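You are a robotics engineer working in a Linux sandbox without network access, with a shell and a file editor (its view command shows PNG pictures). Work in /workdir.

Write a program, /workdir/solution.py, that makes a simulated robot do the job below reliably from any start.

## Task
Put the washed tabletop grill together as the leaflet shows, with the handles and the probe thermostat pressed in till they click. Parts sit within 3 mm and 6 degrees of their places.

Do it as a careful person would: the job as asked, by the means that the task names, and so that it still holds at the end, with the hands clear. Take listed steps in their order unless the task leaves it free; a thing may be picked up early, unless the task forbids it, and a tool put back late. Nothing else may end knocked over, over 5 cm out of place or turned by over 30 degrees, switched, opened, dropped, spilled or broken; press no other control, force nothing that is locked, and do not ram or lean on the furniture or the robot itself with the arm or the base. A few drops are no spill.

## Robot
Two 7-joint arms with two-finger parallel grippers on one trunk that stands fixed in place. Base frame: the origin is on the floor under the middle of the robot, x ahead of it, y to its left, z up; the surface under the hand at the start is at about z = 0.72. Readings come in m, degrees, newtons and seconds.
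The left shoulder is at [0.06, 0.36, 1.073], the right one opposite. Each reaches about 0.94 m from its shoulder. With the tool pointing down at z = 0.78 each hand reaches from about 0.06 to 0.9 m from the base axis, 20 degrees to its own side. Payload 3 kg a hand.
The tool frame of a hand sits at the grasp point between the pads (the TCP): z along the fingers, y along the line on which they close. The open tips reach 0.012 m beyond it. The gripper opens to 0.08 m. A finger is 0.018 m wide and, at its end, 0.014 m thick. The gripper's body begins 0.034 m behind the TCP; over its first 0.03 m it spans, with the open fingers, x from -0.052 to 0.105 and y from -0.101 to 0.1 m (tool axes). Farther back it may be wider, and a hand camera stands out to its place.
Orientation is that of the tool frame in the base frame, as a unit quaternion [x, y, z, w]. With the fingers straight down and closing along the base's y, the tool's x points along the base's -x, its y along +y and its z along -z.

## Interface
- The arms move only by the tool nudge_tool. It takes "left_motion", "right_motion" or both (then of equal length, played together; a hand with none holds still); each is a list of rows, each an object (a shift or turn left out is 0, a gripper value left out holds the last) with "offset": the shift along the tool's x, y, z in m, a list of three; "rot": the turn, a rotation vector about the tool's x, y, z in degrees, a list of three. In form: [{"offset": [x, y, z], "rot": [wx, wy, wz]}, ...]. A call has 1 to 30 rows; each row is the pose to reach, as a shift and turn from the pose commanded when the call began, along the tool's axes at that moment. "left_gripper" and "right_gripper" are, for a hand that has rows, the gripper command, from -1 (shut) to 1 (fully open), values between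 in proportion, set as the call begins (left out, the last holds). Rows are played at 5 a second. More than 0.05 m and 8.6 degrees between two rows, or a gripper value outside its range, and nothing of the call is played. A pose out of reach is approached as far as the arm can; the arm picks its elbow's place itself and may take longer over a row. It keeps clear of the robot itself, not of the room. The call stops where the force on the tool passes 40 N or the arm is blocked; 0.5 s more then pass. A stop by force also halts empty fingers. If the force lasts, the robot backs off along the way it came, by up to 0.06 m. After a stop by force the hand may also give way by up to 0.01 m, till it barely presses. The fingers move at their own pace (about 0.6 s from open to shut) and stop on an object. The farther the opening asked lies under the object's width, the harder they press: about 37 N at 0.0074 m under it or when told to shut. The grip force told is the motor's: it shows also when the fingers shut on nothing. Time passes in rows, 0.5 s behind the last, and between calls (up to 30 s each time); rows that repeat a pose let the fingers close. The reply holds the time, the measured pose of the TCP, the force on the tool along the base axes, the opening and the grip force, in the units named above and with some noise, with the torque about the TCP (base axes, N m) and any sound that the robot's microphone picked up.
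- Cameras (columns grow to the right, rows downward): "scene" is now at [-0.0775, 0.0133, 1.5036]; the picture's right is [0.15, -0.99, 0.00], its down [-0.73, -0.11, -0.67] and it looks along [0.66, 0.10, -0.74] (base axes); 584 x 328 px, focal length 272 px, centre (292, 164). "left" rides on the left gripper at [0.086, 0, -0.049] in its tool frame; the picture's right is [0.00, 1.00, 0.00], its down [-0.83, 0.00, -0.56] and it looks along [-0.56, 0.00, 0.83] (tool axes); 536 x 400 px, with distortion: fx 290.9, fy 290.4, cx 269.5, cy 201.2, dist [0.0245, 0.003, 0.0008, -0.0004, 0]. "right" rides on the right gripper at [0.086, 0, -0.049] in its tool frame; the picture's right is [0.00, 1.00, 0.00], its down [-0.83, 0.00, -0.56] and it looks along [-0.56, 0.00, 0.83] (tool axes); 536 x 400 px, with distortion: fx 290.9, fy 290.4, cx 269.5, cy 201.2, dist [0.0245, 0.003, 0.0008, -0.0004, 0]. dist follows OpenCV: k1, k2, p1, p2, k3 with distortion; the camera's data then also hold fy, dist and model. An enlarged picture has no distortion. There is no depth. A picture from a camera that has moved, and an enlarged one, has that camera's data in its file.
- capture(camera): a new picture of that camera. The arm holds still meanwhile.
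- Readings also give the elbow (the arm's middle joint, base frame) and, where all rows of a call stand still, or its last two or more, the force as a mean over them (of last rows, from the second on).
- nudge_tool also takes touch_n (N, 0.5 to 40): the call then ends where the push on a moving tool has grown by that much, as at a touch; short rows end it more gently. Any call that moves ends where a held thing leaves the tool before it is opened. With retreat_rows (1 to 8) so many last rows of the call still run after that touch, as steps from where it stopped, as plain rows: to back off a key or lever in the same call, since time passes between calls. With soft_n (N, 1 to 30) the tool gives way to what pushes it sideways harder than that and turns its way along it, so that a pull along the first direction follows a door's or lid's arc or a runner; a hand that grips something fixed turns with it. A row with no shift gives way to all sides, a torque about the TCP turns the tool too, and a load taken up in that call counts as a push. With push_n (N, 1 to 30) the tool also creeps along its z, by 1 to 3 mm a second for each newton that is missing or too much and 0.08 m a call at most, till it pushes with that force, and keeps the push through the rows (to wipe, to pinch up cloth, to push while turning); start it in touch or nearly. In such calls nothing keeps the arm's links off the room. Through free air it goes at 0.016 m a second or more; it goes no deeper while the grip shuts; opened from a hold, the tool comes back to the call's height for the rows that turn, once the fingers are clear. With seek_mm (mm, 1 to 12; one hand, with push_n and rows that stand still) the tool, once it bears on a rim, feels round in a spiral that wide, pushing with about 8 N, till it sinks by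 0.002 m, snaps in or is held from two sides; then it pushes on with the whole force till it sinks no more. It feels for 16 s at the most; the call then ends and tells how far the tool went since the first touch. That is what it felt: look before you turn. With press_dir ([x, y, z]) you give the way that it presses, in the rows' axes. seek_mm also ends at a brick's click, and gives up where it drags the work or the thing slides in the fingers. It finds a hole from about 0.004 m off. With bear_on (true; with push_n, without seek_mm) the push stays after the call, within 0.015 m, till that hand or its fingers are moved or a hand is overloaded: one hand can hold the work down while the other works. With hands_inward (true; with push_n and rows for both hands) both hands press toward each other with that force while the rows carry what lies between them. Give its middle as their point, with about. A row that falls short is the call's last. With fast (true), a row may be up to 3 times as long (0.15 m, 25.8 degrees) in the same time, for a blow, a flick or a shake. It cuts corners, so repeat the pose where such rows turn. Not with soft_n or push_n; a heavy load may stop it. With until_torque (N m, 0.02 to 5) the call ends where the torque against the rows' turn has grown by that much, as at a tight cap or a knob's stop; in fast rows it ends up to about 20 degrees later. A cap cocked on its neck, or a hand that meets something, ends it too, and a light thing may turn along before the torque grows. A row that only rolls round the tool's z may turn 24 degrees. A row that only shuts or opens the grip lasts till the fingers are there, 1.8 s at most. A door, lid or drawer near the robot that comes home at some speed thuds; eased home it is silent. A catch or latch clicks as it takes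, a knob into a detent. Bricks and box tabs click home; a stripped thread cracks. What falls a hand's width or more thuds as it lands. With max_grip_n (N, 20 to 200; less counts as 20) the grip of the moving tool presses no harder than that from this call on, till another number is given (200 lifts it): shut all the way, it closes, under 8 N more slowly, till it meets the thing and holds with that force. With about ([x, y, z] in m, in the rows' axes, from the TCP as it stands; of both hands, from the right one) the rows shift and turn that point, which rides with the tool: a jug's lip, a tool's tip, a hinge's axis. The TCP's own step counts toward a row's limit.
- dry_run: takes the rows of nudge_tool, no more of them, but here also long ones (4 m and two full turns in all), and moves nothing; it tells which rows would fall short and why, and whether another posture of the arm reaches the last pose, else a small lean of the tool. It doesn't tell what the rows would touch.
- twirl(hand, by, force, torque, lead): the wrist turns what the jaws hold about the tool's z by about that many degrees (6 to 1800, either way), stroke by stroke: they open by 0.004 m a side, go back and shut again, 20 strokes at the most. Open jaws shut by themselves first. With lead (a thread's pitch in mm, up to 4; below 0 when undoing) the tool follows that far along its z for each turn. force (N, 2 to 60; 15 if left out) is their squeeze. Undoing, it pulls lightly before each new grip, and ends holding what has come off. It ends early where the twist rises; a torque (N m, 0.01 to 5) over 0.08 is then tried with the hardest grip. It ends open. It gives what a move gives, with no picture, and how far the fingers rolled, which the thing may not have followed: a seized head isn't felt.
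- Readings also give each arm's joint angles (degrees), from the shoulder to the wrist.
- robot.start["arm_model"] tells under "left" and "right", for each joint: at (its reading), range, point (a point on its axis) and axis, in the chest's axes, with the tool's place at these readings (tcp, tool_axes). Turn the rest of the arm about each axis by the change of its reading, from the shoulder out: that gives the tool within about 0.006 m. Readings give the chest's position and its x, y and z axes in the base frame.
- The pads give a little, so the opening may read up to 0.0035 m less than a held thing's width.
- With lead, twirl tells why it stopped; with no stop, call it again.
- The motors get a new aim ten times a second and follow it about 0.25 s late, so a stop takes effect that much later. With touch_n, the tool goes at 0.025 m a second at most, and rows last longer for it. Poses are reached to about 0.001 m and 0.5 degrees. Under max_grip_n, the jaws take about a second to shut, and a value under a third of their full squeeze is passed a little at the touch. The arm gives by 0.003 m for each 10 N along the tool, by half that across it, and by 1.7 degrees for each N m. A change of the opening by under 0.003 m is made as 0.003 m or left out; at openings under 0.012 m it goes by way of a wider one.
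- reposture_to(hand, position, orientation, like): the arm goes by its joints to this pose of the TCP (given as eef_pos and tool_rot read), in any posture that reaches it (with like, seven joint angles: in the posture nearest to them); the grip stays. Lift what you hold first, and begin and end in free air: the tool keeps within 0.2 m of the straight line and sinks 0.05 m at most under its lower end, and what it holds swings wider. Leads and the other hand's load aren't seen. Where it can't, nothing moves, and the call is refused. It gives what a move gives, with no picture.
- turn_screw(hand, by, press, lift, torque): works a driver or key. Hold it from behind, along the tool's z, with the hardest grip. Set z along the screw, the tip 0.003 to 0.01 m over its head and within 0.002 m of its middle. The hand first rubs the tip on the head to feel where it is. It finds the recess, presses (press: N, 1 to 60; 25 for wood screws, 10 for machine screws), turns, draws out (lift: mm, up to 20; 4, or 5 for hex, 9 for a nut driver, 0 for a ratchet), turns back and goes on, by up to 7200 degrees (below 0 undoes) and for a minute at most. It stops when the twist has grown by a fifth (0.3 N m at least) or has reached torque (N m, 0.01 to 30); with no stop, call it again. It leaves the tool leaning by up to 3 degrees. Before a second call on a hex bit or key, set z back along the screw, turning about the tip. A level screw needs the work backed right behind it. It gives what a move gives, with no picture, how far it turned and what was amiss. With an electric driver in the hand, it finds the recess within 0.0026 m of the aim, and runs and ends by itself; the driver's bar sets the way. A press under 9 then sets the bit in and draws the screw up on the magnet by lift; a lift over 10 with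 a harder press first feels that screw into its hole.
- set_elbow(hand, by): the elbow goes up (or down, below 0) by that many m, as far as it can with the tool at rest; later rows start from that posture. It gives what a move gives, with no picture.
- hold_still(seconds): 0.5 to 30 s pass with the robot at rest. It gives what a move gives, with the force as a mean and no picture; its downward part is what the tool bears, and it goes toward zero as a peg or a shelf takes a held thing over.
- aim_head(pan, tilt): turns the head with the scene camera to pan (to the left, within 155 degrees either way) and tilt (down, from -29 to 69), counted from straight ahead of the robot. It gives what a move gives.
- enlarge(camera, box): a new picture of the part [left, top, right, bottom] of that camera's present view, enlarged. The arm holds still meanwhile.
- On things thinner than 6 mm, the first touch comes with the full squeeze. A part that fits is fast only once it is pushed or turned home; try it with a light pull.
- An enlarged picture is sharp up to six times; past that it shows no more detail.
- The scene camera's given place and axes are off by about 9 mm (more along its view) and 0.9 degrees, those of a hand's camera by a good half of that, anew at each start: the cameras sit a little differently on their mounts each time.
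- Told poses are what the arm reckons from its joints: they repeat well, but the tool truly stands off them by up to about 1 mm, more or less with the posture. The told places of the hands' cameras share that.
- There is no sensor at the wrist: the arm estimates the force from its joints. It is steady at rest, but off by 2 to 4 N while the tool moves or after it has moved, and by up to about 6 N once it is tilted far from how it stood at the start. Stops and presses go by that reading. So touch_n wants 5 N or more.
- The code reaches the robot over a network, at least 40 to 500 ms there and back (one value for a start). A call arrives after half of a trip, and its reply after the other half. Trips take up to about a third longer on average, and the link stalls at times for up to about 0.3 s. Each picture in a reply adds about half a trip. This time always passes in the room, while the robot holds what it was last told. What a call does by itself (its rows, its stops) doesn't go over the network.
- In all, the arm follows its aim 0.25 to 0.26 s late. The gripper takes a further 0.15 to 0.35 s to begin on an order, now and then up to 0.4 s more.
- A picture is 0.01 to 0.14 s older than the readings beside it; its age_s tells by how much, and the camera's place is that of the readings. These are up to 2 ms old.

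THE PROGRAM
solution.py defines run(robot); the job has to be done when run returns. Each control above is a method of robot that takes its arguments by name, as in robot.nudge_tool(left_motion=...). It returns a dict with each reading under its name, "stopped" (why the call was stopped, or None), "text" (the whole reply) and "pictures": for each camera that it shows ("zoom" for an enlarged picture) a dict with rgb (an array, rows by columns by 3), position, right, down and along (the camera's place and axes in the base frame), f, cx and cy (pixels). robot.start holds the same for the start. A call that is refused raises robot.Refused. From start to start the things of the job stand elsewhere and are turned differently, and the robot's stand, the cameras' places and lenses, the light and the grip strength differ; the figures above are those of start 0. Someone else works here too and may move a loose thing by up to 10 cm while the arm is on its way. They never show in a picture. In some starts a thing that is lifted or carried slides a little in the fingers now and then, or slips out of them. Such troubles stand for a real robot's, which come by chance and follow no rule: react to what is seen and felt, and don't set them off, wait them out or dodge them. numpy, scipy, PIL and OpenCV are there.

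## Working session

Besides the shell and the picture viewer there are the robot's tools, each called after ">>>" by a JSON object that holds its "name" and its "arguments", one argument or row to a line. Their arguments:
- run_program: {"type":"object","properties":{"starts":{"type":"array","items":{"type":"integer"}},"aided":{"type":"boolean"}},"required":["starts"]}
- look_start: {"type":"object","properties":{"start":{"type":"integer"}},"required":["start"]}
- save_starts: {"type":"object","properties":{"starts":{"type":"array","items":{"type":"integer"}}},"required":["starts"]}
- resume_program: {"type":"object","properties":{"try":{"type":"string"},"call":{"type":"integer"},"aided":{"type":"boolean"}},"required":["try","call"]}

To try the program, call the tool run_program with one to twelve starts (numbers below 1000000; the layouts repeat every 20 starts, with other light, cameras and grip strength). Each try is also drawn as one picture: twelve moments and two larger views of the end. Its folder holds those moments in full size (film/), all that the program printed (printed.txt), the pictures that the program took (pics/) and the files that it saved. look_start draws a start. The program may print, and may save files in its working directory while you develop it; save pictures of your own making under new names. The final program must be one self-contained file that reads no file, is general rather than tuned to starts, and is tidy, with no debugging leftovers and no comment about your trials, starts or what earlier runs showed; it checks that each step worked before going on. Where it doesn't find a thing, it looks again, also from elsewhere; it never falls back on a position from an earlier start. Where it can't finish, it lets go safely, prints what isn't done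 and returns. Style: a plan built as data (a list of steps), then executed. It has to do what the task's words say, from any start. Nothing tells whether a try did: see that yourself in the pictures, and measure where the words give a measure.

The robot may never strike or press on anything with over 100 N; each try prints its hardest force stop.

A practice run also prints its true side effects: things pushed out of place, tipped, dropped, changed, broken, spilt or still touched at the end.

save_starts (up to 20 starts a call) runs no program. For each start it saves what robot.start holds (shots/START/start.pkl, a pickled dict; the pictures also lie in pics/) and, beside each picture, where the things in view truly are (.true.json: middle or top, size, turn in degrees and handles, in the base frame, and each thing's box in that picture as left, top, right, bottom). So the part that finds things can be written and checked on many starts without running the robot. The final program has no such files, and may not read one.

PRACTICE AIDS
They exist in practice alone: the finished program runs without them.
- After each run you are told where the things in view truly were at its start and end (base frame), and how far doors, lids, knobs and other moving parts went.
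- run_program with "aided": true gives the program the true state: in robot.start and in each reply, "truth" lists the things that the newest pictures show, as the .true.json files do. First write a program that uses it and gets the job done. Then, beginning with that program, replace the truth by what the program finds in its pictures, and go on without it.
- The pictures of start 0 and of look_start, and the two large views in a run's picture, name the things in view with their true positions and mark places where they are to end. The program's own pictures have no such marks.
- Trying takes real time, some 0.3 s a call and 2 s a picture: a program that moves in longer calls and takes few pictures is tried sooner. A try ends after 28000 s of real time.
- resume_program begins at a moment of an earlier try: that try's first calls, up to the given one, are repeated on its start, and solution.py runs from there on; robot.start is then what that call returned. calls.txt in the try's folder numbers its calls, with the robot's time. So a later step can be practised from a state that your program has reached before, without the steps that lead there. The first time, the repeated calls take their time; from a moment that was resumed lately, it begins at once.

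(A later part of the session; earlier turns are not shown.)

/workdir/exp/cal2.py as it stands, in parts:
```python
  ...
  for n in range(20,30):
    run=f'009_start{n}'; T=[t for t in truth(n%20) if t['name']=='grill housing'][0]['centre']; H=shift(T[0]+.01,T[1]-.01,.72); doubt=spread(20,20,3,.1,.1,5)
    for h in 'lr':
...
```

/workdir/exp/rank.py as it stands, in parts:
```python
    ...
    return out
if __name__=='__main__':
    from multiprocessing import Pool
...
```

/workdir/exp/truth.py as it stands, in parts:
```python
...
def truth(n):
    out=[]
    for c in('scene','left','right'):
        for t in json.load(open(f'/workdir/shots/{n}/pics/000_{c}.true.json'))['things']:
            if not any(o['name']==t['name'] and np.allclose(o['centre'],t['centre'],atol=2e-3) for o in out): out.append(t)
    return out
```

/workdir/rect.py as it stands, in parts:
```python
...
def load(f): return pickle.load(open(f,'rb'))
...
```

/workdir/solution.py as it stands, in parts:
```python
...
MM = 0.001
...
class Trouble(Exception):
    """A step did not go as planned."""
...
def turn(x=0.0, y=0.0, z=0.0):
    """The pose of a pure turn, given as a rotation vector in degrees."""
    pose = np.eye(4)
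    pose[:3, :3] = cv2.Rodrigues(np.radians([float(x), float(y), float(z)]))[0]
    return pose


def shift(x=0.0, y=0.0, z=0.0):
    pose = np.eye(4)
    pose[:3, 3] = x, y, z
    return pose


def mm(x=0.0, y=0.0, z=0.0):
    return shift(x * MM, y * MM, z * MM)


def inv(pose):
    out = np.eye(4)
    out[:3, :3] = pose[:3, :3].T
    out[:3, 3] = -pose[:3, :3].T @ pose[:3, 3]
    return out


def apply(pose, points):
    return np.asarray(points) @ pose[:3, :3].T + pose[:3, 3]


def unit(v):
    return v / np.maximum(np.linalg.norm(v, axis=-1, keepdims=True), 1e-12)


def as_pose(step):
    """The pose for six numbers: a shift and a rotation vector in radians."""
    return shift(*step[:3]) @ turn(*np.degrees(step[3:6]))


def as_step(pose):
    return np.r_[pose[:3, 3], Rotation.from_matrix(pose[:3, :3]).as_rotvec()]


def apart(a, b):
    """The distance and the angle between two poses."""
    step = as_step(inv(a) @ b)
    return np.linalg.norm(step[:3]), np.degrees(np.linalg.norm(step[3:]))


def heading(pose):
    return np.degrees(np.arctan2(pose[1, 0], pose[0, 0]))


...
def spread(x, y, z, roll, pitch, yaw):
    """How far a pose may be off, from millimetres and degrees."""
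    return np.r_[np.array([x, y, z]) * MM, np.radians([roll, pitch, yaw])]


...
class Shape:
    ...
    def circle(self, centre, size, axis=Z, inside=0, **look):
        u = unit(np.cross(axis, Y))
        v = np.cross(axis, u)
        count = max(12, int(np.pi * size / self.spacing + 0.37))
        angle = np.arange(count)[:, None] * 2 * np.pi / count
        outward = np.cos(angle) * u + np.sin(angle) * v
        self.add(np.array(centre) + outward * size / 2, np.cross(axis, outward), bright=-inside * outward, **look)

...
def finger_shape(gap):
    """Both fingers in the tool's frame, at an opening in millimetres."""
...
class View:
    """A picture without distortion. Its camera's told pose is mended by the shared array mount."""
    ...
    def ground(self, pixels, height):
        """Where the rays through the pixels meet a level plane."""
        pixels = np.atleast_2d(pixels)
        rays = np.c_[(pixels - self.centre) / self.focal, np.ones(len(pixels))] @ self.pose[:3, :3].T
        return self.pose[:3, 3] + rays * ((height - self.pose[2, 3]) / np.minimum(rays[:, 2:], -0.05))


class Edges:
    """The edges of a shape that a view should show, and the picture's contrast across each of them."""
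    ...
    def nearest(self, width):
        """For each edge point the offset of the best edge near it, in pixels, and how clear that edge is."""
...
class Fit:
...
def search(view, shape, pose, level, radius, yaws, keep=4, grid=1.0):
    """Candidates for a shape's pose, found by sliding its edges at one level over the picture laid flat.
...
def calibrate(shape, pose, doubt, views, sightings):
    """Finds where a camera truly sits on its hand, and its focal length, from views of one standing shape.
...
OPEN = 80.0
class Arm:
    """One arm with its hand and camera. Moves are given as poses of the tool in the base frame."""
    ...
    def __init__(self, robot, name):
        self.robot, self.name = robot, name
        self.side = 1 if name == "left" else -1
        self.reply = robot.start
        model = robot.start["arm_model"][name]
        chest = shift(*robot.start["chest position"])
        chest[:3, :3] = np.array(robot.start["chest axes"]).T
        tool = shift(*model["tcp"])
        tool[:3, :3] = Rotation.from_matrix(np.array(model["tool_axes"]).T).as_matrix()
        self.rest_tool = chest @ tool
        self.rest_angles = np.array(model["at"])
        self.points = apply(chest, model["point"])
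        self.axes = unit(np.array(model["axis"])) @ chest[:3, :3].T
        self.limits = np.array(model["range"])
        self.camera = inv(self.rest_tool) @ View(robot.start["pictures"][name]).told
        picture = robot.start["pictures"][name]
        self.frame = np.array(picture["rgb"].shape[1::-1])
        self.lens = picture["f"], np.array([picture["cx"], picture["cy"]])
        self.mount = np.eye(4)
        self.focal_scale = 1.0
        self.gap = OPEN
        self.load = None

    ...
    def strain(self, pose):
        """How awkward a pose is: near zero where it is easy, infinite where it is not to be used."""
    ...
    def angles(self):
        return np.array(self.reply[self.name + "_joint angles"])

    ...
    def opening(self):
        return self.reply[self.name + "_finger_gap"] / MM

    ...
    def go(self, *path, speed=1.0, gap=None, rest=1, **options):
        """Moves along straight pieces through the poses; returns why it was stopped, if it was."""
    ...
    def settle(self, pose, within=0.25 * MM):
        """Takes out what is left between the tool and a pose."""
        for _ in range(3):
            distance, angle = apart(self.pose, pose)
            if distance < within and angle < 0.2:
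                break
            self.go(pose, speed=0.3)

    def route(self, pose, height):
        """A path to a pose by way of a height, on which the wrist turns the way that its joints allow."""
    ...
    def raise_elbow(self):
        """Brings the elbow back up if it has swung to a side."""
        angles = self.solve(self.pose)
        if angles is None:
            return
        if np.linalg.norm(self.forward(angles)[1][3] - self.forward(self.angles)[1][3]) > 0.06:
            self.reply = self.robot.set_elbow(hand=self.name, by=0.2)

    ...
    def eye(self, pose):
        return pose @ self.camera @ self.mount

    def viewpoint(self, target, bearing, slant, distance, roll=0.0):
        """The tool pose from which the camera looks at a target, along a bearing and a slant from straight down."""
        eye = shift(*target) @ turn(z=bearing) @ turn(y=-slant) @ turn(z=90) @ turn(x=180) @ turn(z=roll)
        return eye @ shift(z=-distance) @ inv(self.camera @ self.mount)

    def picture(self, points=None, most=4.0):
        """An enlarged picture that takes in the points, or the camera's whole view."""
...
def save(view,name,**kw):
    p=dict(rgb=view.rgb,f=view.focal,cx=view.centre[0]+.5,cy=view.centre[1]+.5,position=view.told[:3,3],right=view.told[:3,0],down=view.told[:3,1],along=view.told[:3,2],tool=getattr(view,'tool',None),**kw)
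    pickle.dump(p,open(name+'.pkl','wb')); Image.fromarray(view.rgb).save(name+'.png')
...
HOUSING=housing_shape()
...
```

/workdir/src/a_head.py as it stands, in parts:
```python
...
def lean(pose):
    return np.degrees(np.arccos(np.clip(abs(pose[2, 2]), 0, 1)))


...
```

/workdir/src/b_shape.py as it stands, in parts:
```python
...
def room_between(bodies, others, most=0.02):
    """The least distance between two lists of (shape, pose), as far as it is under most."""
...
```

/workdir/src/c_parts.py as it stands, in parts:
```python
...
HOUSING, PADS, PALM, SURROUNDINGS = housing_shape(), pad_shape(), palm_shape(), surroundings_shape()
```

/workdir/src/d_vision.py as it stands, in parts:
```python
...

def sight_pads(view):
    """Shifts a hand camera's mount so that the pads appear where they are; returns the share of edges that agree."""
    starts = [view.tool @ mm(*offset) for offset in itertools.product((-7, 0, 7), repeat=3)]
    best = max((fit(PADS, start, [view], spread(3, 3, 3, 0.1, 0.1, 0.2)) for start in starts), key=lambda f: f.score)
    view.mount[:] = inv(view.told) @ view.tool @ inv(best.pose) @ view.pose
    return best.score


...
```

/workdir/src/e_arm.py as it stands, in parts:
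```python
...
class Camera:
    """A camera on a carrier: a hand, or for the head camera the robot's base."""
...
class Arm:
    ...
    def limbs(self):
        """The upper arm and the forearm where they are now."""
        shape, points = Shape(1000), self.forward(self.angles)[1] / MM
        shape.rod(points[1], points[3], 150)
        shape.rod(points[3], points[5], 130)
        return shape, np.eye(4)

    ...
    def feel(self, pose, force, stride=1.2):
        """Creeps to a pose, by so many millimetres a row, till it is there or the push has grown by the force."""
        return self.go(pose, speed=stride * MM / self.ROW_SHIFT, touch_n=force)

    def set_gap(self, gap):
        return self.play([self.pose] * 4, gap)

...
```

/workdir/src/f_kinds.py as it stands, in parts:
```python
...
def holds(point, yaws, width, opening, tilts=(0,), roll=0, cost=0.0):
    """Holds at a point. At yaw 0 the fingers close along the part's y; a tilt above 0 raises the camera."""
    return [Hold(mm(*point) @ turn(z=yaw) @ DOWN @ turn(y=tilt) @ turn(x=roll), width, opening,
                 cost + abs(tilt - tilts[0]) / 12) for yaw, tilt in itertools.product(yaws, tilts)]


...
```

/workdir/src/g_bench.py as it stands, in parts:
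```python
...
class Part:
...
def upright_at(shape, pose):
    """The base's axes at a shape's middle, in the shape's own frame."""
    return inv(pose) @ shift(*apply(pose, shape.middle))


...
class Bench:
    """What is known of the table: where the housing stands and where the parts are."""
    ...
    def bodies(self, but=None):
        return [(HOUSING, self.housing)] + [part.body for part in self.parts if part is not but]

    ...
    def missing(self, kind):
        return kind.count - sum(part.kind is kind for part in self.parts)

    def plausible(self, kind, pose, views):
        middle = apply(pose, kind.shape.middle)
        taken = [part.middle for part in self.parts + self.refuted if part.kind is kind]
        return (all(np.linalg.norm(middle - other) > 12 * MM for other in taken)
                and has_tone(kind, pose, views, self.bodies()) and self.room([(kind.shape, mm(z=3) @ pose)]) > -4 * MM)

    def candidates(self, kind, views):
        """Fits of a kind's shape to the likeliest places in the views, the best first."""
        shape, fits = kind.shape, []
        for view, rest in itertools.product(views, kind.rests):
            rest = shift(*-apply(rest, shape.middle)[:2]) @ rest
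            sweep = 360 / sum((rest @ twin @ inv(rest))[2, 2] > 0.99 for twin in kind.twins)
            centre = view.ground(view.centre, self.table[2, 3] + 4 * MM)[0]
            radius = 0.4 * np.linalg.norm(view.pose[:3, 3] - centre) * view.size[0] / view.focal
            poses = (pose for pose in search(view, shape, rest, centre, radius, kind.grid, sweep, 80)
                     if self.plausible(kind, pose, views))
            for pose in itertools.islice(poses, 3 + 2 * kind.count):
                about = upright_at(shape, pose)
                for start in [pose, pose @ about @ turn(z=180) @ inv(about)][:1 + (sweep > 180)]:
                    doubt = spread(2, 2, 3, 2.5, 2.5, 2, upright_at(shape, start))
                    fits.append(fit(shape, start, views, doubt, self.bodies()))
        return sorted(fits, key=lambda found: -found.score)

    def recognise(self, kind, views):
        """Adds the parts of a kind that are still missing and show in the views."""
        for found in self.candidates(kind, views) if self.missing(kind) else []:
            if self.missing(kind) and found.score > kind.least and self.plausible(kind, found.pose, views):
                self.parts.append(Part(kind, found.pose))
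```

```bash
cd /workdir; cat > src/h_planning.py <<'E'
# ------------------------------------------------------------------------------------------------------- planning

@dataclass(eq=False)
class Place:
    """Where a part may be put, in the housing's frame."""
    pose: np.ndarray
    clear: tuple = (0, 0, 25)       # the shift by which it is clear of that place, mm
    drop: float = 0.0               # how far above it the fingers have to let go, mm
    clicks: bool = False
    seat: bool = True


@dataclass
class Move:
    """One pick and place. The twins are the turns of the part under which the hold is meant at either end."""
    arm: Arm
    hold: Hold
    pick_twin: np.ndarray
    slack: float
    place: Place
    place_twin: np.ndarray


BACK_OFF = mm(z=-55)


def ways_to_hold(bench, arms, part, pose, clear, slacks):
    """For each arm and hold that can be at a part with this pose: the cost, the twin and the slack that do best."""
    found = {}
    for arm, hold in itertools.product(arms, part.kind.holds):
        choices = []
        for twin, slack in itertools.product(part.kind.twins, slacks):
            tool = pose @ twin @ hold.pose @ turn(x=slack)
            if tool[2, 2] < -0.55 and abs((pose @ twin @ hold.pose)[2, 1]) < 0.25:
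                choices.append((arm.strain(tool) + (slack / 4) ** 2 / 2, tool, twin, slack))
        for cost, tool, twin, slack in sorted(choices, key=lambda choice: choice[0]):
            if cost >= found.get((arm, hold), [np.inf])[0]:
                break
            cost += arm.strain(tool @ BACK_OFF) / 2 + arm.strain(mm(*clear) @ tool) / 2
            hands = [(shape, at) for shape in (finger_shape(hold.opening), PALM) for at in (tool, tool @ mm(z=-20))]
            room = bench.room(hands, part, 5 * MM) / MM
            cost += np.inf if room < 0.3 else (5 - room) * 0.6
            if cost < found.get((arm, hold), [np.inf])[0]:
                found[arm, hold] = cost, twin, slack
    return found


def plan_moves(bench, arms, part, seat, stops):
    """The cheapest moves that bring a part to its seat, if need be by way of some of the stops, and their cost."""
    def pose_at(place):
        return mm(z=place.drop) @ bench.housing @ place.pose

    @functools.cache
    def placing(place):
        return ways_to_hold(bench, arms, part, pose_at(place), place.clear, [0])

    def extend(cost, moves, picking, place):
        options = [(cost + 4 + hold.cost + 20 * part.failed.count((arm, hold)) + pick[0] + placing(place)[arm, hold][0],
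                    moves + [Move(arm, hold, pick[1], pick[2], place, placing(place)[arm, hold][1])])
                   for (arm, hold), pick in picking.items() if (arm, hold) in placing(place)]
        return min(options, key=lambda option: option[0], default=(np.inf, []))

    def cheapest(sources, place):
        return min((extend(*source, place) for source in sources), key=lambda option: option[0], default=(np.inf, []))

    sources = [(0, [], ways_to_hold(bench, arms, part, part.pose, (0, 0, 40), part.kind.slack))]
    best = cheapest(sources, seat)
    for least in (16, 40):
        if best[0] > least:
            free = [stop for stop in stops if bench.room([(part.kind.shape, mm(z=4) @ pose_at(stop))], part) > 0
                    or stop.clear[2] < 25]
            sources = [(*cheapest(sources, stop), placing(stop)) for stop in free]
            best = min(best, cheapest(sources, seat), key=lambda option: option[0])
    return best


E
cat > src/i_job.py <<'E'
# ------------------------------------------------------------------------------------------------------------ job

def around(centre, radius):
    return np.array(centre) + radius * np.vstack([np.eye(3), -np.eye(3)]) * (1, 1, 0.4)


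class Job:
    def __init__(self, robot):
        self.robot = robot
        self.arms = self.left, self.right = Arm(robot, "left"), Arm(robot, "right")
        self.head = Camera(robot, "scene", np.eye(4))
        self.bench = None

    # getting about

    def travel(self, arm, pose, gap=None):
        """Takes a hand up, across at a height at which it clears everything, and down to a pose."""
        for other in self.arms:
            if other is not arm and pose is not arm.home and apart(other.pose, other.home)[0] > 0.05:
                self.travel(other, other.home, OPEN)
        speed = arm.load.kind.speed if arm.load else 1.0
        for height in min(arm.pose[2, 3], pose[2, 3]) + np.arange(0, 0.3, 0.015):
            path = arm.route(pose, height)
            if self.is_clear(arm, path, gap):
                break
        for leg in (path[:1], path[1:], [pose]):
            if apart(arm.pose, leg[-1]) > (2 * MM, 0) or apart(arm.pose, leg[-1])[1] > 1:
                self.insist(arm.go(*leg, speed=speed, gap=gap if len(leg) > 1 else None))
            if len(leg) > 1:
                arm.raise_elbow()
        if gap is not None and abs(arm.opening - gap) > 3:
            arm.set_gap(gap)

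    def is_clear(self, arm, path, gap):
        if self.bench is None:
            return True
        others = self.bench.bodies(arm.load) + [(SURROUNDINGS, self.bench.table @ mm(z=35))]
        for a, b in zip(path, path[1:]):
            step = as_step(inv(a) @ b)
            for share in np.linspace(0, 1, int(np.linalg.norm(step) / 0.03) + 2):
                if room_between(arm.bodies(a @ as_pose(step * share), gap), others, 12 * MM) < 12 * MM:
                    return False
        return True

    @staticmethod
    def insist(stopped):
        if stopped:
            raise Trouble(stopped)

    def park(self):
        for arm in self.arms[::-1]:
            if apart(arm.pose, arm.home)[0] > 0.02:
                self.travel(arm, arm.home, OPEN)

    # looking

    def look(self, arm, target, bearing, slant, distance, radius=None):
        """A hand camera's picture of a target, or None where that viewpoint is awkward."""
        pose = arm.viewpoint(target, bearing, slant, distance)
        if arm.strain(pose) > 5 or self.bench and self.bench.room(arm.bodies(pose, OPEN)) < 0.02:
            return None
        self.travel(arm, pose, OPEN)
        return arm.picture(None if radius is None else around(target, radius))

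    def overview(self, points=None):
        view = self.head.picture(np.eye(4), points)
        view.blockers = [body for arm in self.arms for body in (arm.limbs(), *arm.bodies(arm.pose)[:2])]
        return view

    def sight_housing(self, view, near, radius, grid, sweep, others=()):
        poses = search(view, HOUSING, turn(z=heading(near)), near[:3, 3], radius, grid, sweep, keep=4)
        fits = [fit(HOUSING, pose, [view], spread(2 * grid, 2 * grid, 3, 0.6, 0.6, 1), others) for pose in poses]
        return max(fits, key=lambda found: found.score, default=Fit(near, 0, 0))

    def find_housing(self):
        """The red housing's rough pose, from the head camera."""
        table_height = 0.72
        for pan, tilt in ((None, None), (0, 48), (25, 45), (-25, 45)):
            if pan is not None:
                self.head.place = View(self.robot.aim_head(pan=pan, tilt=tilt)["pictures"]["scene"]).told
            view = self.overview()
            red, green, blue = np.moveaxis(view.smooth, 2, 0)
            mask = ((red > 1.8 * green) & (red > 1.8 * blue) & (red > 40)).astype(np.uint8)
            _, _, stats, centres = cv2.connectedComponentsWithStats(cv2.dilate(mask, np.ones((3, 3))))
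            for blob in np.argsort(-stats[1:, cv2.CC_STAT_AREA])[:3] + 1:
                centre = view.ground(centres[blob], table_height + 0.04)[0]
                close = self.overview(around(centre, 0.2))
                found = self.sight_housing(close, shift(*centre[:2], table_height), 0.07, 2.5, 90)
                if found.score > 0.5:
                    return shift(*found.pose[:2, 3], table_height) @ turn(z=heading(found.pose))
        raise Trouble("the housing is not to be seen")

    def calibrate_cameras(self):
        """Finds how the three cameras truly sit, and with that the housing's exact pose."""
        housing, doubt = self.bench.housing, spread(20, 20, 3, 0.1, 0.1, 5)
        for arm in sorted(self.arms, key=lambda arm: np.linalg.norm(arm.points[0] - housing[:3, 3])):
            centre = apply(housing, (0, 0, 0.05))
            ahead = np.degrees(np.arctan2(*(centre - arm.points[0])[1::-1]))
            views, sightings, pad_view = [], [], None
            for bearing, slant in ((0, 15), (50, 30), (-60, 34), (-120, 34), (-180, 25), (0, 45), (25, 42), (-25, 42)):
                view = self.look(arm, centre, ahead + bearing * arm.side, slant, 0.3, 0.17) if len(views) < 4 else None
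                if view is None:
                    continue
                if pad_view is None:
                    pad_view = arm.picture()
                    pad_view.blockers = []
                    if sight_pads(pad_view) < 0.5:
                        pad_view, arm.camera.mount[:] = None, np.eye(4)
                found = self.sight_housing(view, housing, 0.05, 1.5, 8)
                if found.score > 0.5:
                    views.append(view)
                    sightings.append(found.pose)
            if pad_view is None or not views:
                raise Trouble("the %s camera cannot be calibrated" % arm.name)
            housing, arm.camera.focal_scale, _ = calibrate(pad_view, HOUSING, housing, doubt, views, sightings)
            doubt = spread(1, 1, 1, 0.1, 0.1, 0.15)
        self.bench.housing = self.bench.table = housing
        self.park()
        view = self.overview(around(apply(housing, HOUSING.middle), 0.17))
        found = self.sight_housing(view, housing, 0.05, 1.5, 8)
        found = fit(HOUSING, found.pose, [view], spread(6, 6, 6, 1, 1, 1))
        self.head.mount[:] = inv(view.told) @ housing @ inv(found.pose) @ view.pose

    def inspect(self, centre, distance, count=2, radius=None):
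        """Views of a spot on the table from different sides, by whichever arm can take them."""
        views = []
        for arm in sorted(self.arms, key=lambda arm: np.linalg.norm(arm.points[0] - centre)):
            for bearing, slant in ((0, 22), (75, 22), (-75, 22), (40, 35), (-40, 35), (0, 42)):
                view = self.look(arm, centre, -bearing * arm.side, slant, distance, radius) if len(views) < count else None
                views += [view] if view else []
        return views

    def survey(self, kinds):
        """Looks the table over, area by area, till the parts of these kinds are known."""
        for (x, y), distance, usual in AREAS:
            wanted = [kind for kind in kinds if kind in usual and self.bench.missing(kind)]
            if wanted:
                views = self.inspect(apply(self.bench.table, (x, y, 0.01)), distance)
                for kind in wanted:
                    self.bench.recognise(kind, views)

    def follow_housing(self):
        """A view from the head; by it, the housing and what is seated in it are followed if they have moved."""
        bench = self.bench
        view = self.overview(apply(bench.housing, around((-0.02, 0, 0.06), 0.19)))
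        others = bench.bodies()[1:]
        found = fit(HOUSING, bench.housing, [view], spread(1.5, 1.5, 0.1, 0.02, 0.02, 0.5), others)
        if found.score < 0.45:
            found = max(found, self.sight_housing(view, bench.housing, 0.12, 2.0, 60), key=lambda found: found.score)
        if found.score >= 0.45:
            for part in bench.parts:
                if part.seated:
                    part.pose = found.pose @ inv(bench.housing) @ part.pose
            bench.housing = found.pose
        return view

    def close_view(self, arm, part, place):
        """A hand camera's picture of a part at a place, and the shift that the housing shows its told pose to need."""
        bench, shape = self.bench, part.kind.shape
        points = np.vstack([apply(pose, shape.frame) for pose in (part.pose, bench.housing @ place.pose)])
        view = arm.picture(np.vstack([points, around(points.mean(0), 0.045)]))
        about = inv(bench.housing) @ arm.pose
        found = fit(HOUSING, bench.housing, [view], spread(1, 1, 0.7, 0.1, 0.1, 0.1, about), bench.bodies()[1:])
        mend = bench.housing @ inv(found.pose) if found.score > 0.45 else np.eye(4)
        view.told, view.tool = mend @ view.told, mend @ view.tool
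        return view, mend

    # handling

    def take(self, part, move):
        arm, hold, shape = move.arm, move.hold, part.kind.shape
        part.pose = part.pose @ move.pick_twin
        tool = part.pose @ hold.pose @ turn(x=move.slack)
        self.travel(arm, tool @ BACK_OFF, hold.opening)
        view = arm.picture(np.vstack([apply(part.pose, shape.frame), around(tool[:3, 3], 0.04)]))
        found = fit(shape, part.pose, [view], spread(2, 2, 0.7, 1, 1, 1.5, upright_at(shape, part.pose)),
                    self.bench.bodies(part))
        if found.score < 0.5:
            self.bench.forget(part)
            raise Trouble("the %s is not where it was" % part.kind.name)
        part.pose = found.pose
        tool = part.pose @ hold.pose @ turn(x=move.slack)
        part.failed.append((arm, hold))
        self.insist(arm.go(tool @ mm(z=-32), speed=0.5))
        arm.settle(tool @ mm(z=-32), 0.5 * MM)
        touched = arm.feel(tool @ mm(z=-8), 7, stride=4) or arm.feel(tool @ mm(z=part.kind.reach_down), 5)
        if (inv(tool) @ arm.pose)[2, 3] < -3.5 * MM:
            raise Trouble("the fingers met something on their way to the %s" % part.kind.name)
        if touched:
            arm.go(arm.pose @ mm(z=-1), speed=0.1)
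        else:
            arm.settle(tool, 0.4 * MM)
        arm.set_gap(0)
        if not hold.width - 3.6 < arm.opening < hold.width + 3 + abs(move.slack) / 4:
            raise Trouble("the fingers did not close on the %s as they should" % part.kind.name)
        arm.load, arm.grip, part.seated = part, inv(hold.pose), False
        self.insist(arm.go(mm(z=30) @ arm.pose, speed=0.15))
        part.failed.pop()

    def line_up(self, part, move):
        """Brings the held part exactly before its place; returns the tool's pose at which it will be in there."""
        arm, place, shape = move.arm, move.place, part.kind.shape
        for _ in range(3):
            part.pose = arm.pose @ arm.grip
            overview = self.follow_housing()
            view, mend = self.close_view(arm, part, place)
            found = fit(shape, view.tool @ arm.grip, [view, overview], spread(2, 1, 2, 1.5, 3, 1, inv(arm.grip)),
                        self.bench.bodies(part))
            if found.score < 0.4:
                raise Trouble("the %s cannot be made out in the fingers" % part.kind.name)
            arm.grip = inv(view.tool) @ found.pose
            goal = inv(mend) @ self.bench.housing @ place.pose @ move.place_twin @ inv(arm.grip)
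            before = shift(*self.bench.housing[:3, :3] @ place.clear * MM) @ goal
            distance, angle = apart(arm.pose, before)
            self.insist(arm.go(before, speed=0.25))
            arm.settle(before)
            if distance < 4 * MM and angle < 2.5:
                break
        return goal

    def put(self, part, move):
        arm, place = move.arm, move.place
        clear = self.bench.housing[:3, :3] @ place.clear * MM
        inward = -unit(clear)
        self.travel(arm, shift(*clear) @ self.bench.housing @ place.pose @ move.place_twin @ inv(arm.grip))
        goal = mm(z=place.drop) @ self.line_up(part, move)
        stopped = arm.feel(shift(*inward * (0 if place.drop else 6 * MM)) @ goal, 8, stride=2)
        if stopped and "left the tool" in stopped:
            raise Trouble(stopped)
        if place.clicks:
            arm.feel(shift(*inward * 14 * MM) @ goal, 30, stride=1.5)
        part.pose = self.bench.housing @ place.pose @ move.place_twin
        arm.set_gap(move.hold.opening)
        arm.load = None
        self.insist(arm.go(arm.pose @ BACK_OFF, speed=0.4))

    def is_seated(self, arm, part, place):
        shape = part.kind.shape
        overview = self.follow_housing()
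        view, _ = self.close_view(arm, part, place)
        expected = part.pose
        found = fit(shape, expected, [view, overview], spread(2, 2, 4, 2, 2, 2, upright_at(shape, expected)),
                    self.bench.bodies(part))
        part.pose = found.pose
        distance, angle = apart(expected, found.pose)
        return found.score > 0.45 and distance < 2.5 * MM and angle < 4

    def stops(self, part):
        """Places where a part may be set down for another hold or the other arm."""
        kind = part.kind
        middles = [(-150, y, 0) for y in (-110, 0, 110)]
        poses = [mm(*middle) @ yaw @ shift(*-apply(rest, kind.shape.middle)[:2]) @ rest
                 for middle in middles for yaw in turns(0, 90, 180, 270) for rest in kind.rests]
        stops = [Place(pose, seat=False) for pose in poses]
        if kind is INSULATOR:
            stops += [Place(mm(-89, y, 62), seat=False) for y in (-70, 70)]
        if kind is HANDLE:
            stops = [Place(mm(0, y, 40), clear=(0, 0, 20), seat=False) for y in (-153, 153)]
        return stops

    def do(self, kind, seat):
        self.survey([kind])
        loose = [part for part in self.bench.parts if part.kind is kind and not part.seated]
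        if not loose:
            raise Trouble("no %s is to be found" % kind.name)
        plans = [(*plan_moves(self.bench, self.arms, part, seat, []), part) for part in loose]
        if min(plan[0] for plan in plans) > 16:
            plans = [(*plan_moves(self.bench, self.arms, part, seat, self.stops(part)), part) for part in loose]
        _, moves, part = min(plans, key=lambda plan: plan[0])
        if not moves:
            raise Trouble("no hand can bring the %s to its place" % kind.name)
        for move in moves:
            self.take(part, move)
            self.put(part, move)
            part.seated = self.is_seated(move.arm, part, move.place) and move.place.seat
            part.pose = part.pose @ inv(move.place_twin)
        part.seated = True


E
cat > src/j_plan.py <<'E'
# ----------------------------------------------------------------------------------------------------------- plan

RIGHT_HAND_KINDS = [CUP, THERMOSTAT, ELEMENT, WARMER, HANDLE, CHUTE, INSULATOR]
AREAS = [((0.0, 0.38), 0.36, [PLATE, REFLECTOR]),
         ((0.16, 0.0), 0.24, [BACK_GUARD, SIDE_GUARD]),
         ((0.0, -0.24), 0.32, RIGHT_HAND_KINDS),
         ((0.0, -0.46), 0.34, RIGHT_HAND_KINDS)]

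PLAN = [
    (CHUTE, Place(mm(-89, 0, 38), clear=(0, 0, 32), drop=10)),
    (REFLECTOR, Place(mm(0, 0, 38.2), clear=(0, 0, 32))),
    *[(INSULATOR, Place(mm(x, y, 39.5), clear=(0, 0, 28), drop=9.5)) for x in (55, -55) for y in (95, -95)],
    (ELEMENT, Place(mm(0, -74, 39.5), clear=(0, 0, 30))),
    (PLATE, Place(mm(0, 0, 55.5), clear=(0, 0, 22))),
    *[(HANDLE, Place(mm(0, y, 38), clear=(0, 0, 22), clicks=True)) for y in (153, -153)],
    *[(SIDE_GUARD, Place(mm(5, y, 42), clear=(0, 0, 30))) for y in (129, -129)],
    (BACK_GUARD, Place(mm(89, 0, 42) @ turn(z=90), clear=(0, 0, 30))),
    (WARMER, Place(mm(43, 0, 94), clear=(0, 0, 28))),
    (THERMOSTAT, Place(mm(-104, -92, 7), clear=(-45, 0, 0), clicks=True)),
    (CUP, Place(mm(-72.8, 0, 10), clear=(-88, 0, 0))),
]


def run(robot):
    job = Job(robot)
    job.park()
    job.bench = Bench(job.find_housing())
    job.calibrate_cameras()
    job.survey([kind for _, _, kinds in AREAS for kind in kinds])
    for kind, seat in PLAN:
        job.do(kind, seat)
    job.park()
E
python3 - <<'E'
s=open('/workdir/src/g_bench.py').read()
s=s.replace("found.score > kind.least","found.score > 0.62")
s=s.replace('''    def plausible(''','''    def forget(self, part):
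        self.parts.remove(part)

    def plausible(''')
s+="\n\n"
open('/workdir/src/g_bench.py','w').write(s)
s=open('/workdir/src/i_job.py').read()
s=s.replace("for kind in kinds if kind in usual and","for kind in usual if kind in kinds and")
open('/workdir/src/i_job.py','w').write(s)
E
cat > exp/trace.py <<'E'

# ---- development tracing
import pickle, time, sys, traceback, base64
from PIL import Image, ImageDraw
np.set_printoptions(precision=2,suppress=True,linewidth=200)
def log(*a): print(*a,file=open("log.txt","a"))
def rel(A,B): s=as_step(inv(A)@B); return np.r_[s[:3]*1000,np.degrees(s[3:])].round(1)
class Proxy:
    def __init__(s,r): s._r=r; s.n=0; s.start=r.start; s.Refused=r.Refused; s.t=0
    def __getattr__(s,name):
        def call(**k):
            s.n+=1; out=getattr(s._r,name)(**k); s.t=out.get('time',s.t)
            extra=[l for l in out['text'].split('\n') if any(w in l.lower() for w in('sound','heard','click','thud'))]
            if extra: log('   #%d SOUND'%s.n,extra)
            return out
        return call
G={}
def who(d=2):
    f=sys._getframe(d); names=[]
    while f and len(names)<3: names.append(f.f_code.co_name); f=f.f_back
    return '<'.join(names)
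_play=Arm.play
def play(s,poses,gap=None,**o):
    st=_play(s,poses,gap,**o); opt={k:v for k,v in o.items()}
    log('   #%d t%.0f %s %s n%d'%(G['r'].n,G['r'].t,s.name[0],who(),len(poses)),'g%s'%gap if gap is not None else '',opt or '','err',rel(poses[-1],s.pose),'F',s.force,'gap',s.opening.__round__(1),'q',s.angles.round().astype(int) if len(poses)>8 else '',(st or '')[:110])
    return st
Arm.play=play
def overlay(view,items,others=()):
    im=cv2.resize(view.rgb,None,fx=1.5,fy=1.5,interpolation=cv2.INTER_CUBIC)
    for shape,pose in items:
        e=Edges(view,shape,pose,3,others)
        if not e.count: continue
        o,c=e.nearest(1.2)
        for p,oo,cc in zip(e.pixels,o,c):
            q=(p+.5)*1.5-.5; cv2.circle(im,(int(q[0]*16),int(q[1]*16)),14,(0,255,0) if cc>.3 and abs(oo)<1.3 else (255,0,255),-1,cv2.LINE_AA,4)
    return im
def pack(v): return dict(rgb=v.rgb,f=v.focal,cx=v.centre[0]+.5,cy=v.centre[1]+.5,position=v.pose[:3,3],right=v.pose[:3,0],down=v.pose[:3,1],along=v.pose[:3,2],tool=getattr(v,'tool',None),blockers=[(b.planes,b.frame,p) for b,p in v.blockers])
KINDS=[v for v in list(globals().values()) if isinstance(v,Kind)]
def sname(shape): return 'housing' if shape is HOUSING else next((k.name for k in KINDS if k.shape is shape),'?')
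_fit=fit
def fit(shape,pose,views,doubt,others=()):
    f=_fit(shape,pose,views,doubt,others); w=sys._getframe(1).f_code.co_name
    if w not in('candidates','<listcomp>','<genexpr>','sight_housing','sight_pads'):
        G['k']=G.get('k',0)+1; tag='f%03d_%s_%s'%(G['k'],w,sname(shape).split()[-1])
        each=[_fit(shape,f.pose,[v],spread(*[.001]*6),others) for v in views] if len(views)>1 else []
        log('  FIT',tag,'%.2f/%d'%(f.score,f.count),' '.join('%.2f/%d'%(e.score,e.count) for e in each),'moved',rel(pose,f.pose),'in housing',rel(G['job'].bench.housing,f.pose) if G['job'].bench else '')
        pickle.dump(dict(shape=sname(shape),pose=pose,found=f.pose,views=[pack(v) for v in views],doubt=doubt,others=[(sname(s),p) for s,p in others]),open(tag+'.pkl','wb'))
        if shape is not HOUSING or f.score<.6:
            ims=[overlay(v,[(shape,f.pose)],others) for v in views]; h=max(i.shape[0] for i in ims)
            Image.fromarray(np.hstack([np.pad(i,((0,h-i.shape[0]),(0,0),(0,0))) for i in ims])).save(tag+'.jpg',quality=85)
    return f
_rec=Bench.recognise
def recognise(s,kind,views,*a,**k):
    t=time.time(); n=len(s.parts); out=_rec(s,kind,views,*a,**k)
    log('  RECOGNISE',kind.name,[rel(s.housing,p.pose) for p in s.parts[n:]],'missing',s.missing(kind),'%.0fs'%(time.time()-t))
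    for v in views:
        if not hasattr(v,'saved'): G['v']=G.get('v',0)+1; v.saved=1; pickle.dump(pack(v),open('v%02d.pkl'%G['v'],'wb'))
    return out
Bench.recognise=recognise
def state(job):
    b=job.bench
    return dict(housing=b.housing,table=b.table,parts=[(p.kind.name,p.pose,p.seated) for p in b.parts],cams=[(c.place,c.mount,c.focal_scale) for c in(job.left.camera,job.right.camera,job.head)],start=G['start'],k=G.get('k',0))
def restore(robot,st):
    class R: pass
    now=robot.start; robot.start=st['start']; G['start']=st['start']; G['k']=st['k']
    for c in st['start']['pictures'].values(): c['rgb']=np.zeros(c['shape'],'u1')
    job=Job(robot); job.bench=Bench(st['table']); job.bench.housing=st['housing']
    job.bench.parts=[Part(next(k for k in KINDS if k.name==n),p,s) for n,p,s in st['parts']]
    for c,(pl,m,f) in zip((job.left.camera,job.right.camera,job.head),st['cams']): c.place,c.mount[:],c.focal_scale=pl,m,f
    r=robot.hold_still(seconds=.5)
    for a in job.arms: a.reply=r
    for c in st['start']['pictures'].values(): del c['rgb']
    return job
_take=Job.take
def take(s,part,move):
    h=move.hold.pose
    log(' TAKE',part.kind.name,move.arm.name,'hold',part.kind.holds.index(move.hold),'slack',move.slack,'at',rel(s.bench.housing,part.pose),'to',rel(np.eye(4),move.place.pose))
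    return _take(s,part,move)
Job.take=take
_do=Job.do
def do(s,kind,seat):
    i=next(i for i,p in enumerate(PLAN) if p[1] is seat)
    log('STEP',i,kind.name,'call',G['r'].n,'t %.0f'%G['r'].t,'real %.0f'%(time.time()-G['t0'])); pickle.dump(state(s),open('state%02d.pkl'%i,'wb'))
    return _do(s,kind,seat)
Job.do=do
_init=Job.__init__
def init(s,robot): _init(s,robot); G['job']=s
Job.__init__=init
_run=run
def run(robot):
    G['t0']=time.time(); robot=G['r']=Proxy(robot)
    try:
        if RESUME:
            st=pickle.loads(base64.b64decode(RESUME)); job=restore(robot,st); robot.n=st['call']+1; main(job,st['step'])
        else:
            G['start']={k:v for k,v in robot.start.items() if k not in('truth','pictures')}
            G['start']['pictures']={c:{**{k:v for k,v in p.items() if k!='rgb'},'shape':p['rgb'].shape} for c,p in robot.start['pictures'].items()}
            _run(robot)
    except Exception as e:
        log(traceback.format_exc()); print('EXC',repr(e)[:150])
    log('END t %.0f real %.0f calls %d'%(robot.t,time.time()-G['t0'],robot.n))
def main(job,step):
    for kind,seat in PLAN[step:]: job.do(kind,seat)
    job.park()
RESUME=None
E
cat > mk <<'E'
#!/bin/bash
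# ./mk [extra.py...]  -> traced build;  R=runs/dir:step ./mk -> resume build
cd /workdir; cat src/[a-y]_*.py exp/trace.py "$@" > solution.py
if [ -n "$R" ]; then python3 - <<'P' >> solution.py
import os,pickle,base64,re,sys
d,step=os.environ['R'].split(':'); st=pickle.load(open('%s/state%02d.pkl'%(d,int(step)),'rb')); st['step']=int(step)
st['call']=int(re.search(r'^STEP %s .* call (\d+)'%step,open(d+'/log.txt').read(),re.M).group(1)); print('call',st['call'],file=sys.stderr)
print('RESUME=%r'%base64.b64encode(pickle.dumps(st)).decode())
P
fi
E
./mk; python3 -m pyflakes solution.py 2>/dev/null | head; cat > exp/plan1.py <<'E'
from exp.find2 import *
class Rb: pass
def bench_of(n):
    rb=Rb(); rb.start=pickle.load(open(f'shots/{n}/start.pkl','rb')); job=Job(rb); T=truth(n)
    h=[t for t in T if t['name']=='grill housing'][0]['centre']; B=job.bench=Bench(shift(h[0],h[1],.72))
    for k in {p[0].name:p[0] for p in PLAN}.values():
        for t in T:
            if t['name']!=k.name: continue
            r=k.rests[1] if k is INSULATOR and t['centre'][2]<.73 else np.eye(4)
            p=shift(*t['centre'])@turn(z=t['yaw']+(0 if 'guard' in k.name else 90))@r@shift(*-k.shape.middle)
            if k is PLATE: p[2,3]=.726
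            if k is HANDLE: p[2,3]=.728
            B.parts.append(Part(k,p))
        if k is THERMOSTAT and B.missing(k): B.parts.append(Part(k,B.housing@mm(-97,-235,6)))
    return job
def one(n):
    job=bench_of(n); B=job.bench; s='%2d'%n; t0=time.time()
    for kind,seat in PLAN:
        loose=[p for p in B.parts if p.kind is kind and not p.seated]
        if not loose: s+=' none'; continue
        plans=[(*plan_moves(B,job.arms,p,seat,[]),p) for p in loose]
        if min(p[0] for p in plans)>16: plans=[(*plan_moves(B,job.arms,p,seat,job.stops(p)),p) for p in loose]
        c,moves,part=min(plans,key=lambda p:p[0])
        s+=' %s:%s(%.0f)'%(kind.name.split()[-1][:3],'+'.join('%s%d%s'%(m.arm.name[0],kind.holds.index(m.hold),'s%d'%m.slack if m.slack else '') for m in moves),c)
        part.pose=B.housing@seat.pose; part.seated=True
    return s+' %.0fs'%(time.time()-t0)
if __name__=='__main__':
    from multiprocessing import Pool
    for r in Pool(2).imap(one,eval(sys.argv[1])): print(r)
E
OMP_NUM_THREADS=1 timeout 570 ./py exp/plan1.py "(0,2,5,19,14,12)"
```

```text
 0 chu:r0(9) ref:l3(5) ins:l0(5) ins:l0(5) ins:l1(7) ins:l1(7) ele:r0s-6(7) pla:l0(6) han:l0(5) han:r0(4) gua:l0s-4(5) gua:(inf) gua:(inf) war:(inf) the:(inf) cup:(inf) 31s
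 2 chu:l0(9) ref:l3(4) ins:l0(5) ins:l0(5) ins:l0(8) ins:(inf) ele:(inf) pla:l0(6) han:l0(4) han:r0(4) gua:l0s-4(5) gua:(inf) gua:(inf) war:l3s-6(16) the:r1(19) cup:(inf) 35s
 5 chu:l3(12) ref:l4(7) ins:l0(6) ins:l0(5) ins:l1(6) ins:l0(7) ele:r0(6) pla:l0(6) han:r1(6) han:r1(7) gua:r3s4(5) gua:(inf) gua:(inf) war:r1(7) the:(inf) cup:(inf) 35s
19 chu:(inf) ref:l3(4) ins:l2(8) ins:r0(5) ins:r0(6) ins:r1(6) ele:r0(7) pla:l0(9) han:r0+l0(8) han:r0(4) gua:l0s-8(10) gua:(inf) gua:(inf) war:r0(5) the:(inf) cup:(inf) 26s
14 chu:r2(7) ref:l3(4) ins:l1(6) ins:r0(5) ins:l1(7) ins:r1(6) ele:r0s-6(5) pla:l0(6) han:r0+l0(8) han:r0(4) gua:l0s-4(7) gua:(inf) gua:(inf) war:r2(7) the:(inf) cup:(inf) 26s
12 chu:(inf) ref:l3(5) ins:l0(6) ins:r1(6) ins:l1(7) ins:(inf) ele:r0(7) pla:l0(6) han:l0(8) han:r0(4) gua:l0s-4(5) gua:(inf) gua:(inf) war:r2(6) the:(inf) cup:(inf) 44s
```

```bash
cd /workdir; cat >> exp/plan1.py <<'E'
def why(n,step,show='both'):
    job=bench_of(n); B=job.bench
    for kind,seat in PLAN[:step]:
        p=sorted([p for p in B.parts if p.kind is kind and not p.seated],key=lambda p:(lean(p.pose)>45,p.pose[0,3]))[0]; p.pose=B.housing@seat.pose; p.seated=True
    kind,seat=PLAN[step]; part=sorted([p for p in B.parts if p.kind is kind and not p.seated],key=lambda p:p.pose[0,3])[0]
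    print('==',n,kind.name,(part.pose[:3,3]-B.housing[:3,3])*1000,heading(part.pose))
    for nm,pose,slacks in(('pick',part.pose,kind.slack),('place',mm(z=seat.drop)@B.housing@seat.pose,[0])):
        for arm in job.arms:
            s=''
            for i,h in enumerate(kind.holds):
                o=[(arm.strain(pose@t@h.pose@turn(x=sl))+abs(sl)/4,pose@t@h.pose@turn(x=sl)) for t in kind.twins for sl in slacks if (pose@t@h.pose)[2,2]<-.55]
                if not o: continue
                c,tool=min(o,key=lambda x:x[0])
                names=[('hous',(HOUSING,B.housing)),('surr',(SURROUNDINGS,B.table))]+[(p.kind.name[-5:],p.body) for p in B.parts if p is not part]
                r=min((room_between([(sh,tool)],[b])*1000,hn+'/'+nm2) for nm2,b in names for hn,sh in(('f',finger_shape(h.opening)),('p',PALM)))
                s+=' %d:%.0f,%.0f%s'%(i,c,r[0],r[1] if r[0]<2 else '')
            print('  ',nm,arm.name[0],s)
E
OMP_NUM_THREADS=1 ./py - <<'E'
from exp.plan1 import *
why(0,11);why(0,12);why(0,13);why(5,14);why(5,15);why(19,0);why(2,6)
E
```

```text
== 0 sloped splash guard [162.   7.   4.] -96.00000000000001
   pick l  0:0,-10p/surr 1:0,-9p/surr 2:0,-13p/surr 3:0,-12p/surr 4:0,-15p/surr 5:3,-11p/surr
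   pick r  0:inf,-10p/surr 1:inf,-9p/surr 2:inf,-13p/surr 3:inf,-12p/surr 4:inf,-15p/surr 5:inf,-11p/surr
   place l  0:0,8 1:0,6 2:3,6 3:0,8 4:3,6 5:0,6
   place r  0:0,8 1:inf,6 2:0,6 3:0,8 4:0,6 5:inf,6
== 0 long splash guard [187.   4.   4.] -96.00000000000001
   pick l  0:0,-38p/surr 1:0,-37p/surr 2:0,-41p/surr 3:0,-44p/surr 4:0,-44p/surr
   pick r  0:inf,-38p/surr 1:inf,-37p/surr 2:inf,-41p/surr 3:inf,-36p/surr 4:inf,-44p/surr
   place l  0:0,17 1:0,13 2:0,13 3:0,12 4:0,2
   place r  0:inf,17 1:inf,13 2:inf,13 3:inf,12 4:inf,2
== 0 bun warmer [  70. -507.    3.] -96.0
   pick l  0:inf,9 1:inf,7 2:inf,7 3:inf,6 4:inf,-6p/surr
   pick r  0:0,9 1:0,7 2:0,7 3:0,6 4:0,-6p/surr
   place l  0:0,4 1:0,4 2:0,4 3:0,2p/guard 4:0,3
   place r  0:inf,4 1:inf,4 2:inf,4 3:inf,2p/guard 4:inf,3
== 5 probe thermostat [ -97. -235.    6.] 0.0
   pick l  0:inf,9 1:2,8 2:0,-7p/hous 3:0,-7p/hous
   pick r  0:inf,9 1:inf,8 2:inf,-7p/hous 3:inf,-7p/hous
   place l  0:inf,10 1:inf,3 2:3,-8p/chute 3:3,-17p/plate
   place r  0:inf,10 1:inf,3 2:inf,-8p/chute 3:inf,-17p/plate
== 5 grease cup [-108.62 -347.32    6.  ] -40.0
   pick l  0:inf,10 1:inf,10 2:0,11 3:0,11
   pick r  0:inf,10 1:inf,10 2:inf,11 3:inf,11
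   place l  0:inf,1p/ostat 1:inf,-0p/plate 2:inf,-20p/plate 3:inf,-7p/plate
   place r  0:inf,1p/ostat 1:inf,-0p/plate 2:2,-20p/plate 3:2,-7p/plate
== 19 grease chute [  11. -393.    6.] 5.0
   pick l  0:inf,0f/lator 1:inf,-0p/andle 2:inf,0f/lator 3:inf,-11p/andle 4:inf,-11p/e cup
   pick r  0:0,0f/lator 1:0,-0p/andle 2:0,-2p/andle 3:0,-11p/andle 4:0,-7p/andle
   place l  0:0,4 1:0,2 2:0,2 3:0,1f/hous 4:0,1f/hous
   place r  0:0,4 1:0,2 2:0,2 3:0,1f/hous 4:0,1f/hous
== 2 heating element [ 166.12 -247.93    6.  ] 164.0
   pick l  0:inf,-21p/surr 1:inf,-18p/surr 2:inf,-29p/surr 3:inf,-24p/surr 4:inf,-32p/surr 5:inf,-22p/surr
   pick r  0:inf,-21p/surr 1:inf,-18p/surr 2:inf,-29p/surr 3:inf,-24p/surr 4:inf,-32p/surr 5:inf,-22p/surr
   place l  0:2,5 1:0,3 2:inf,3 3:0,5 4:0,3 5:0,3
   place r  0:inf,5 1:inf,3 2:2,3 3:inf,5 4:inf,3 5:inf,3
```

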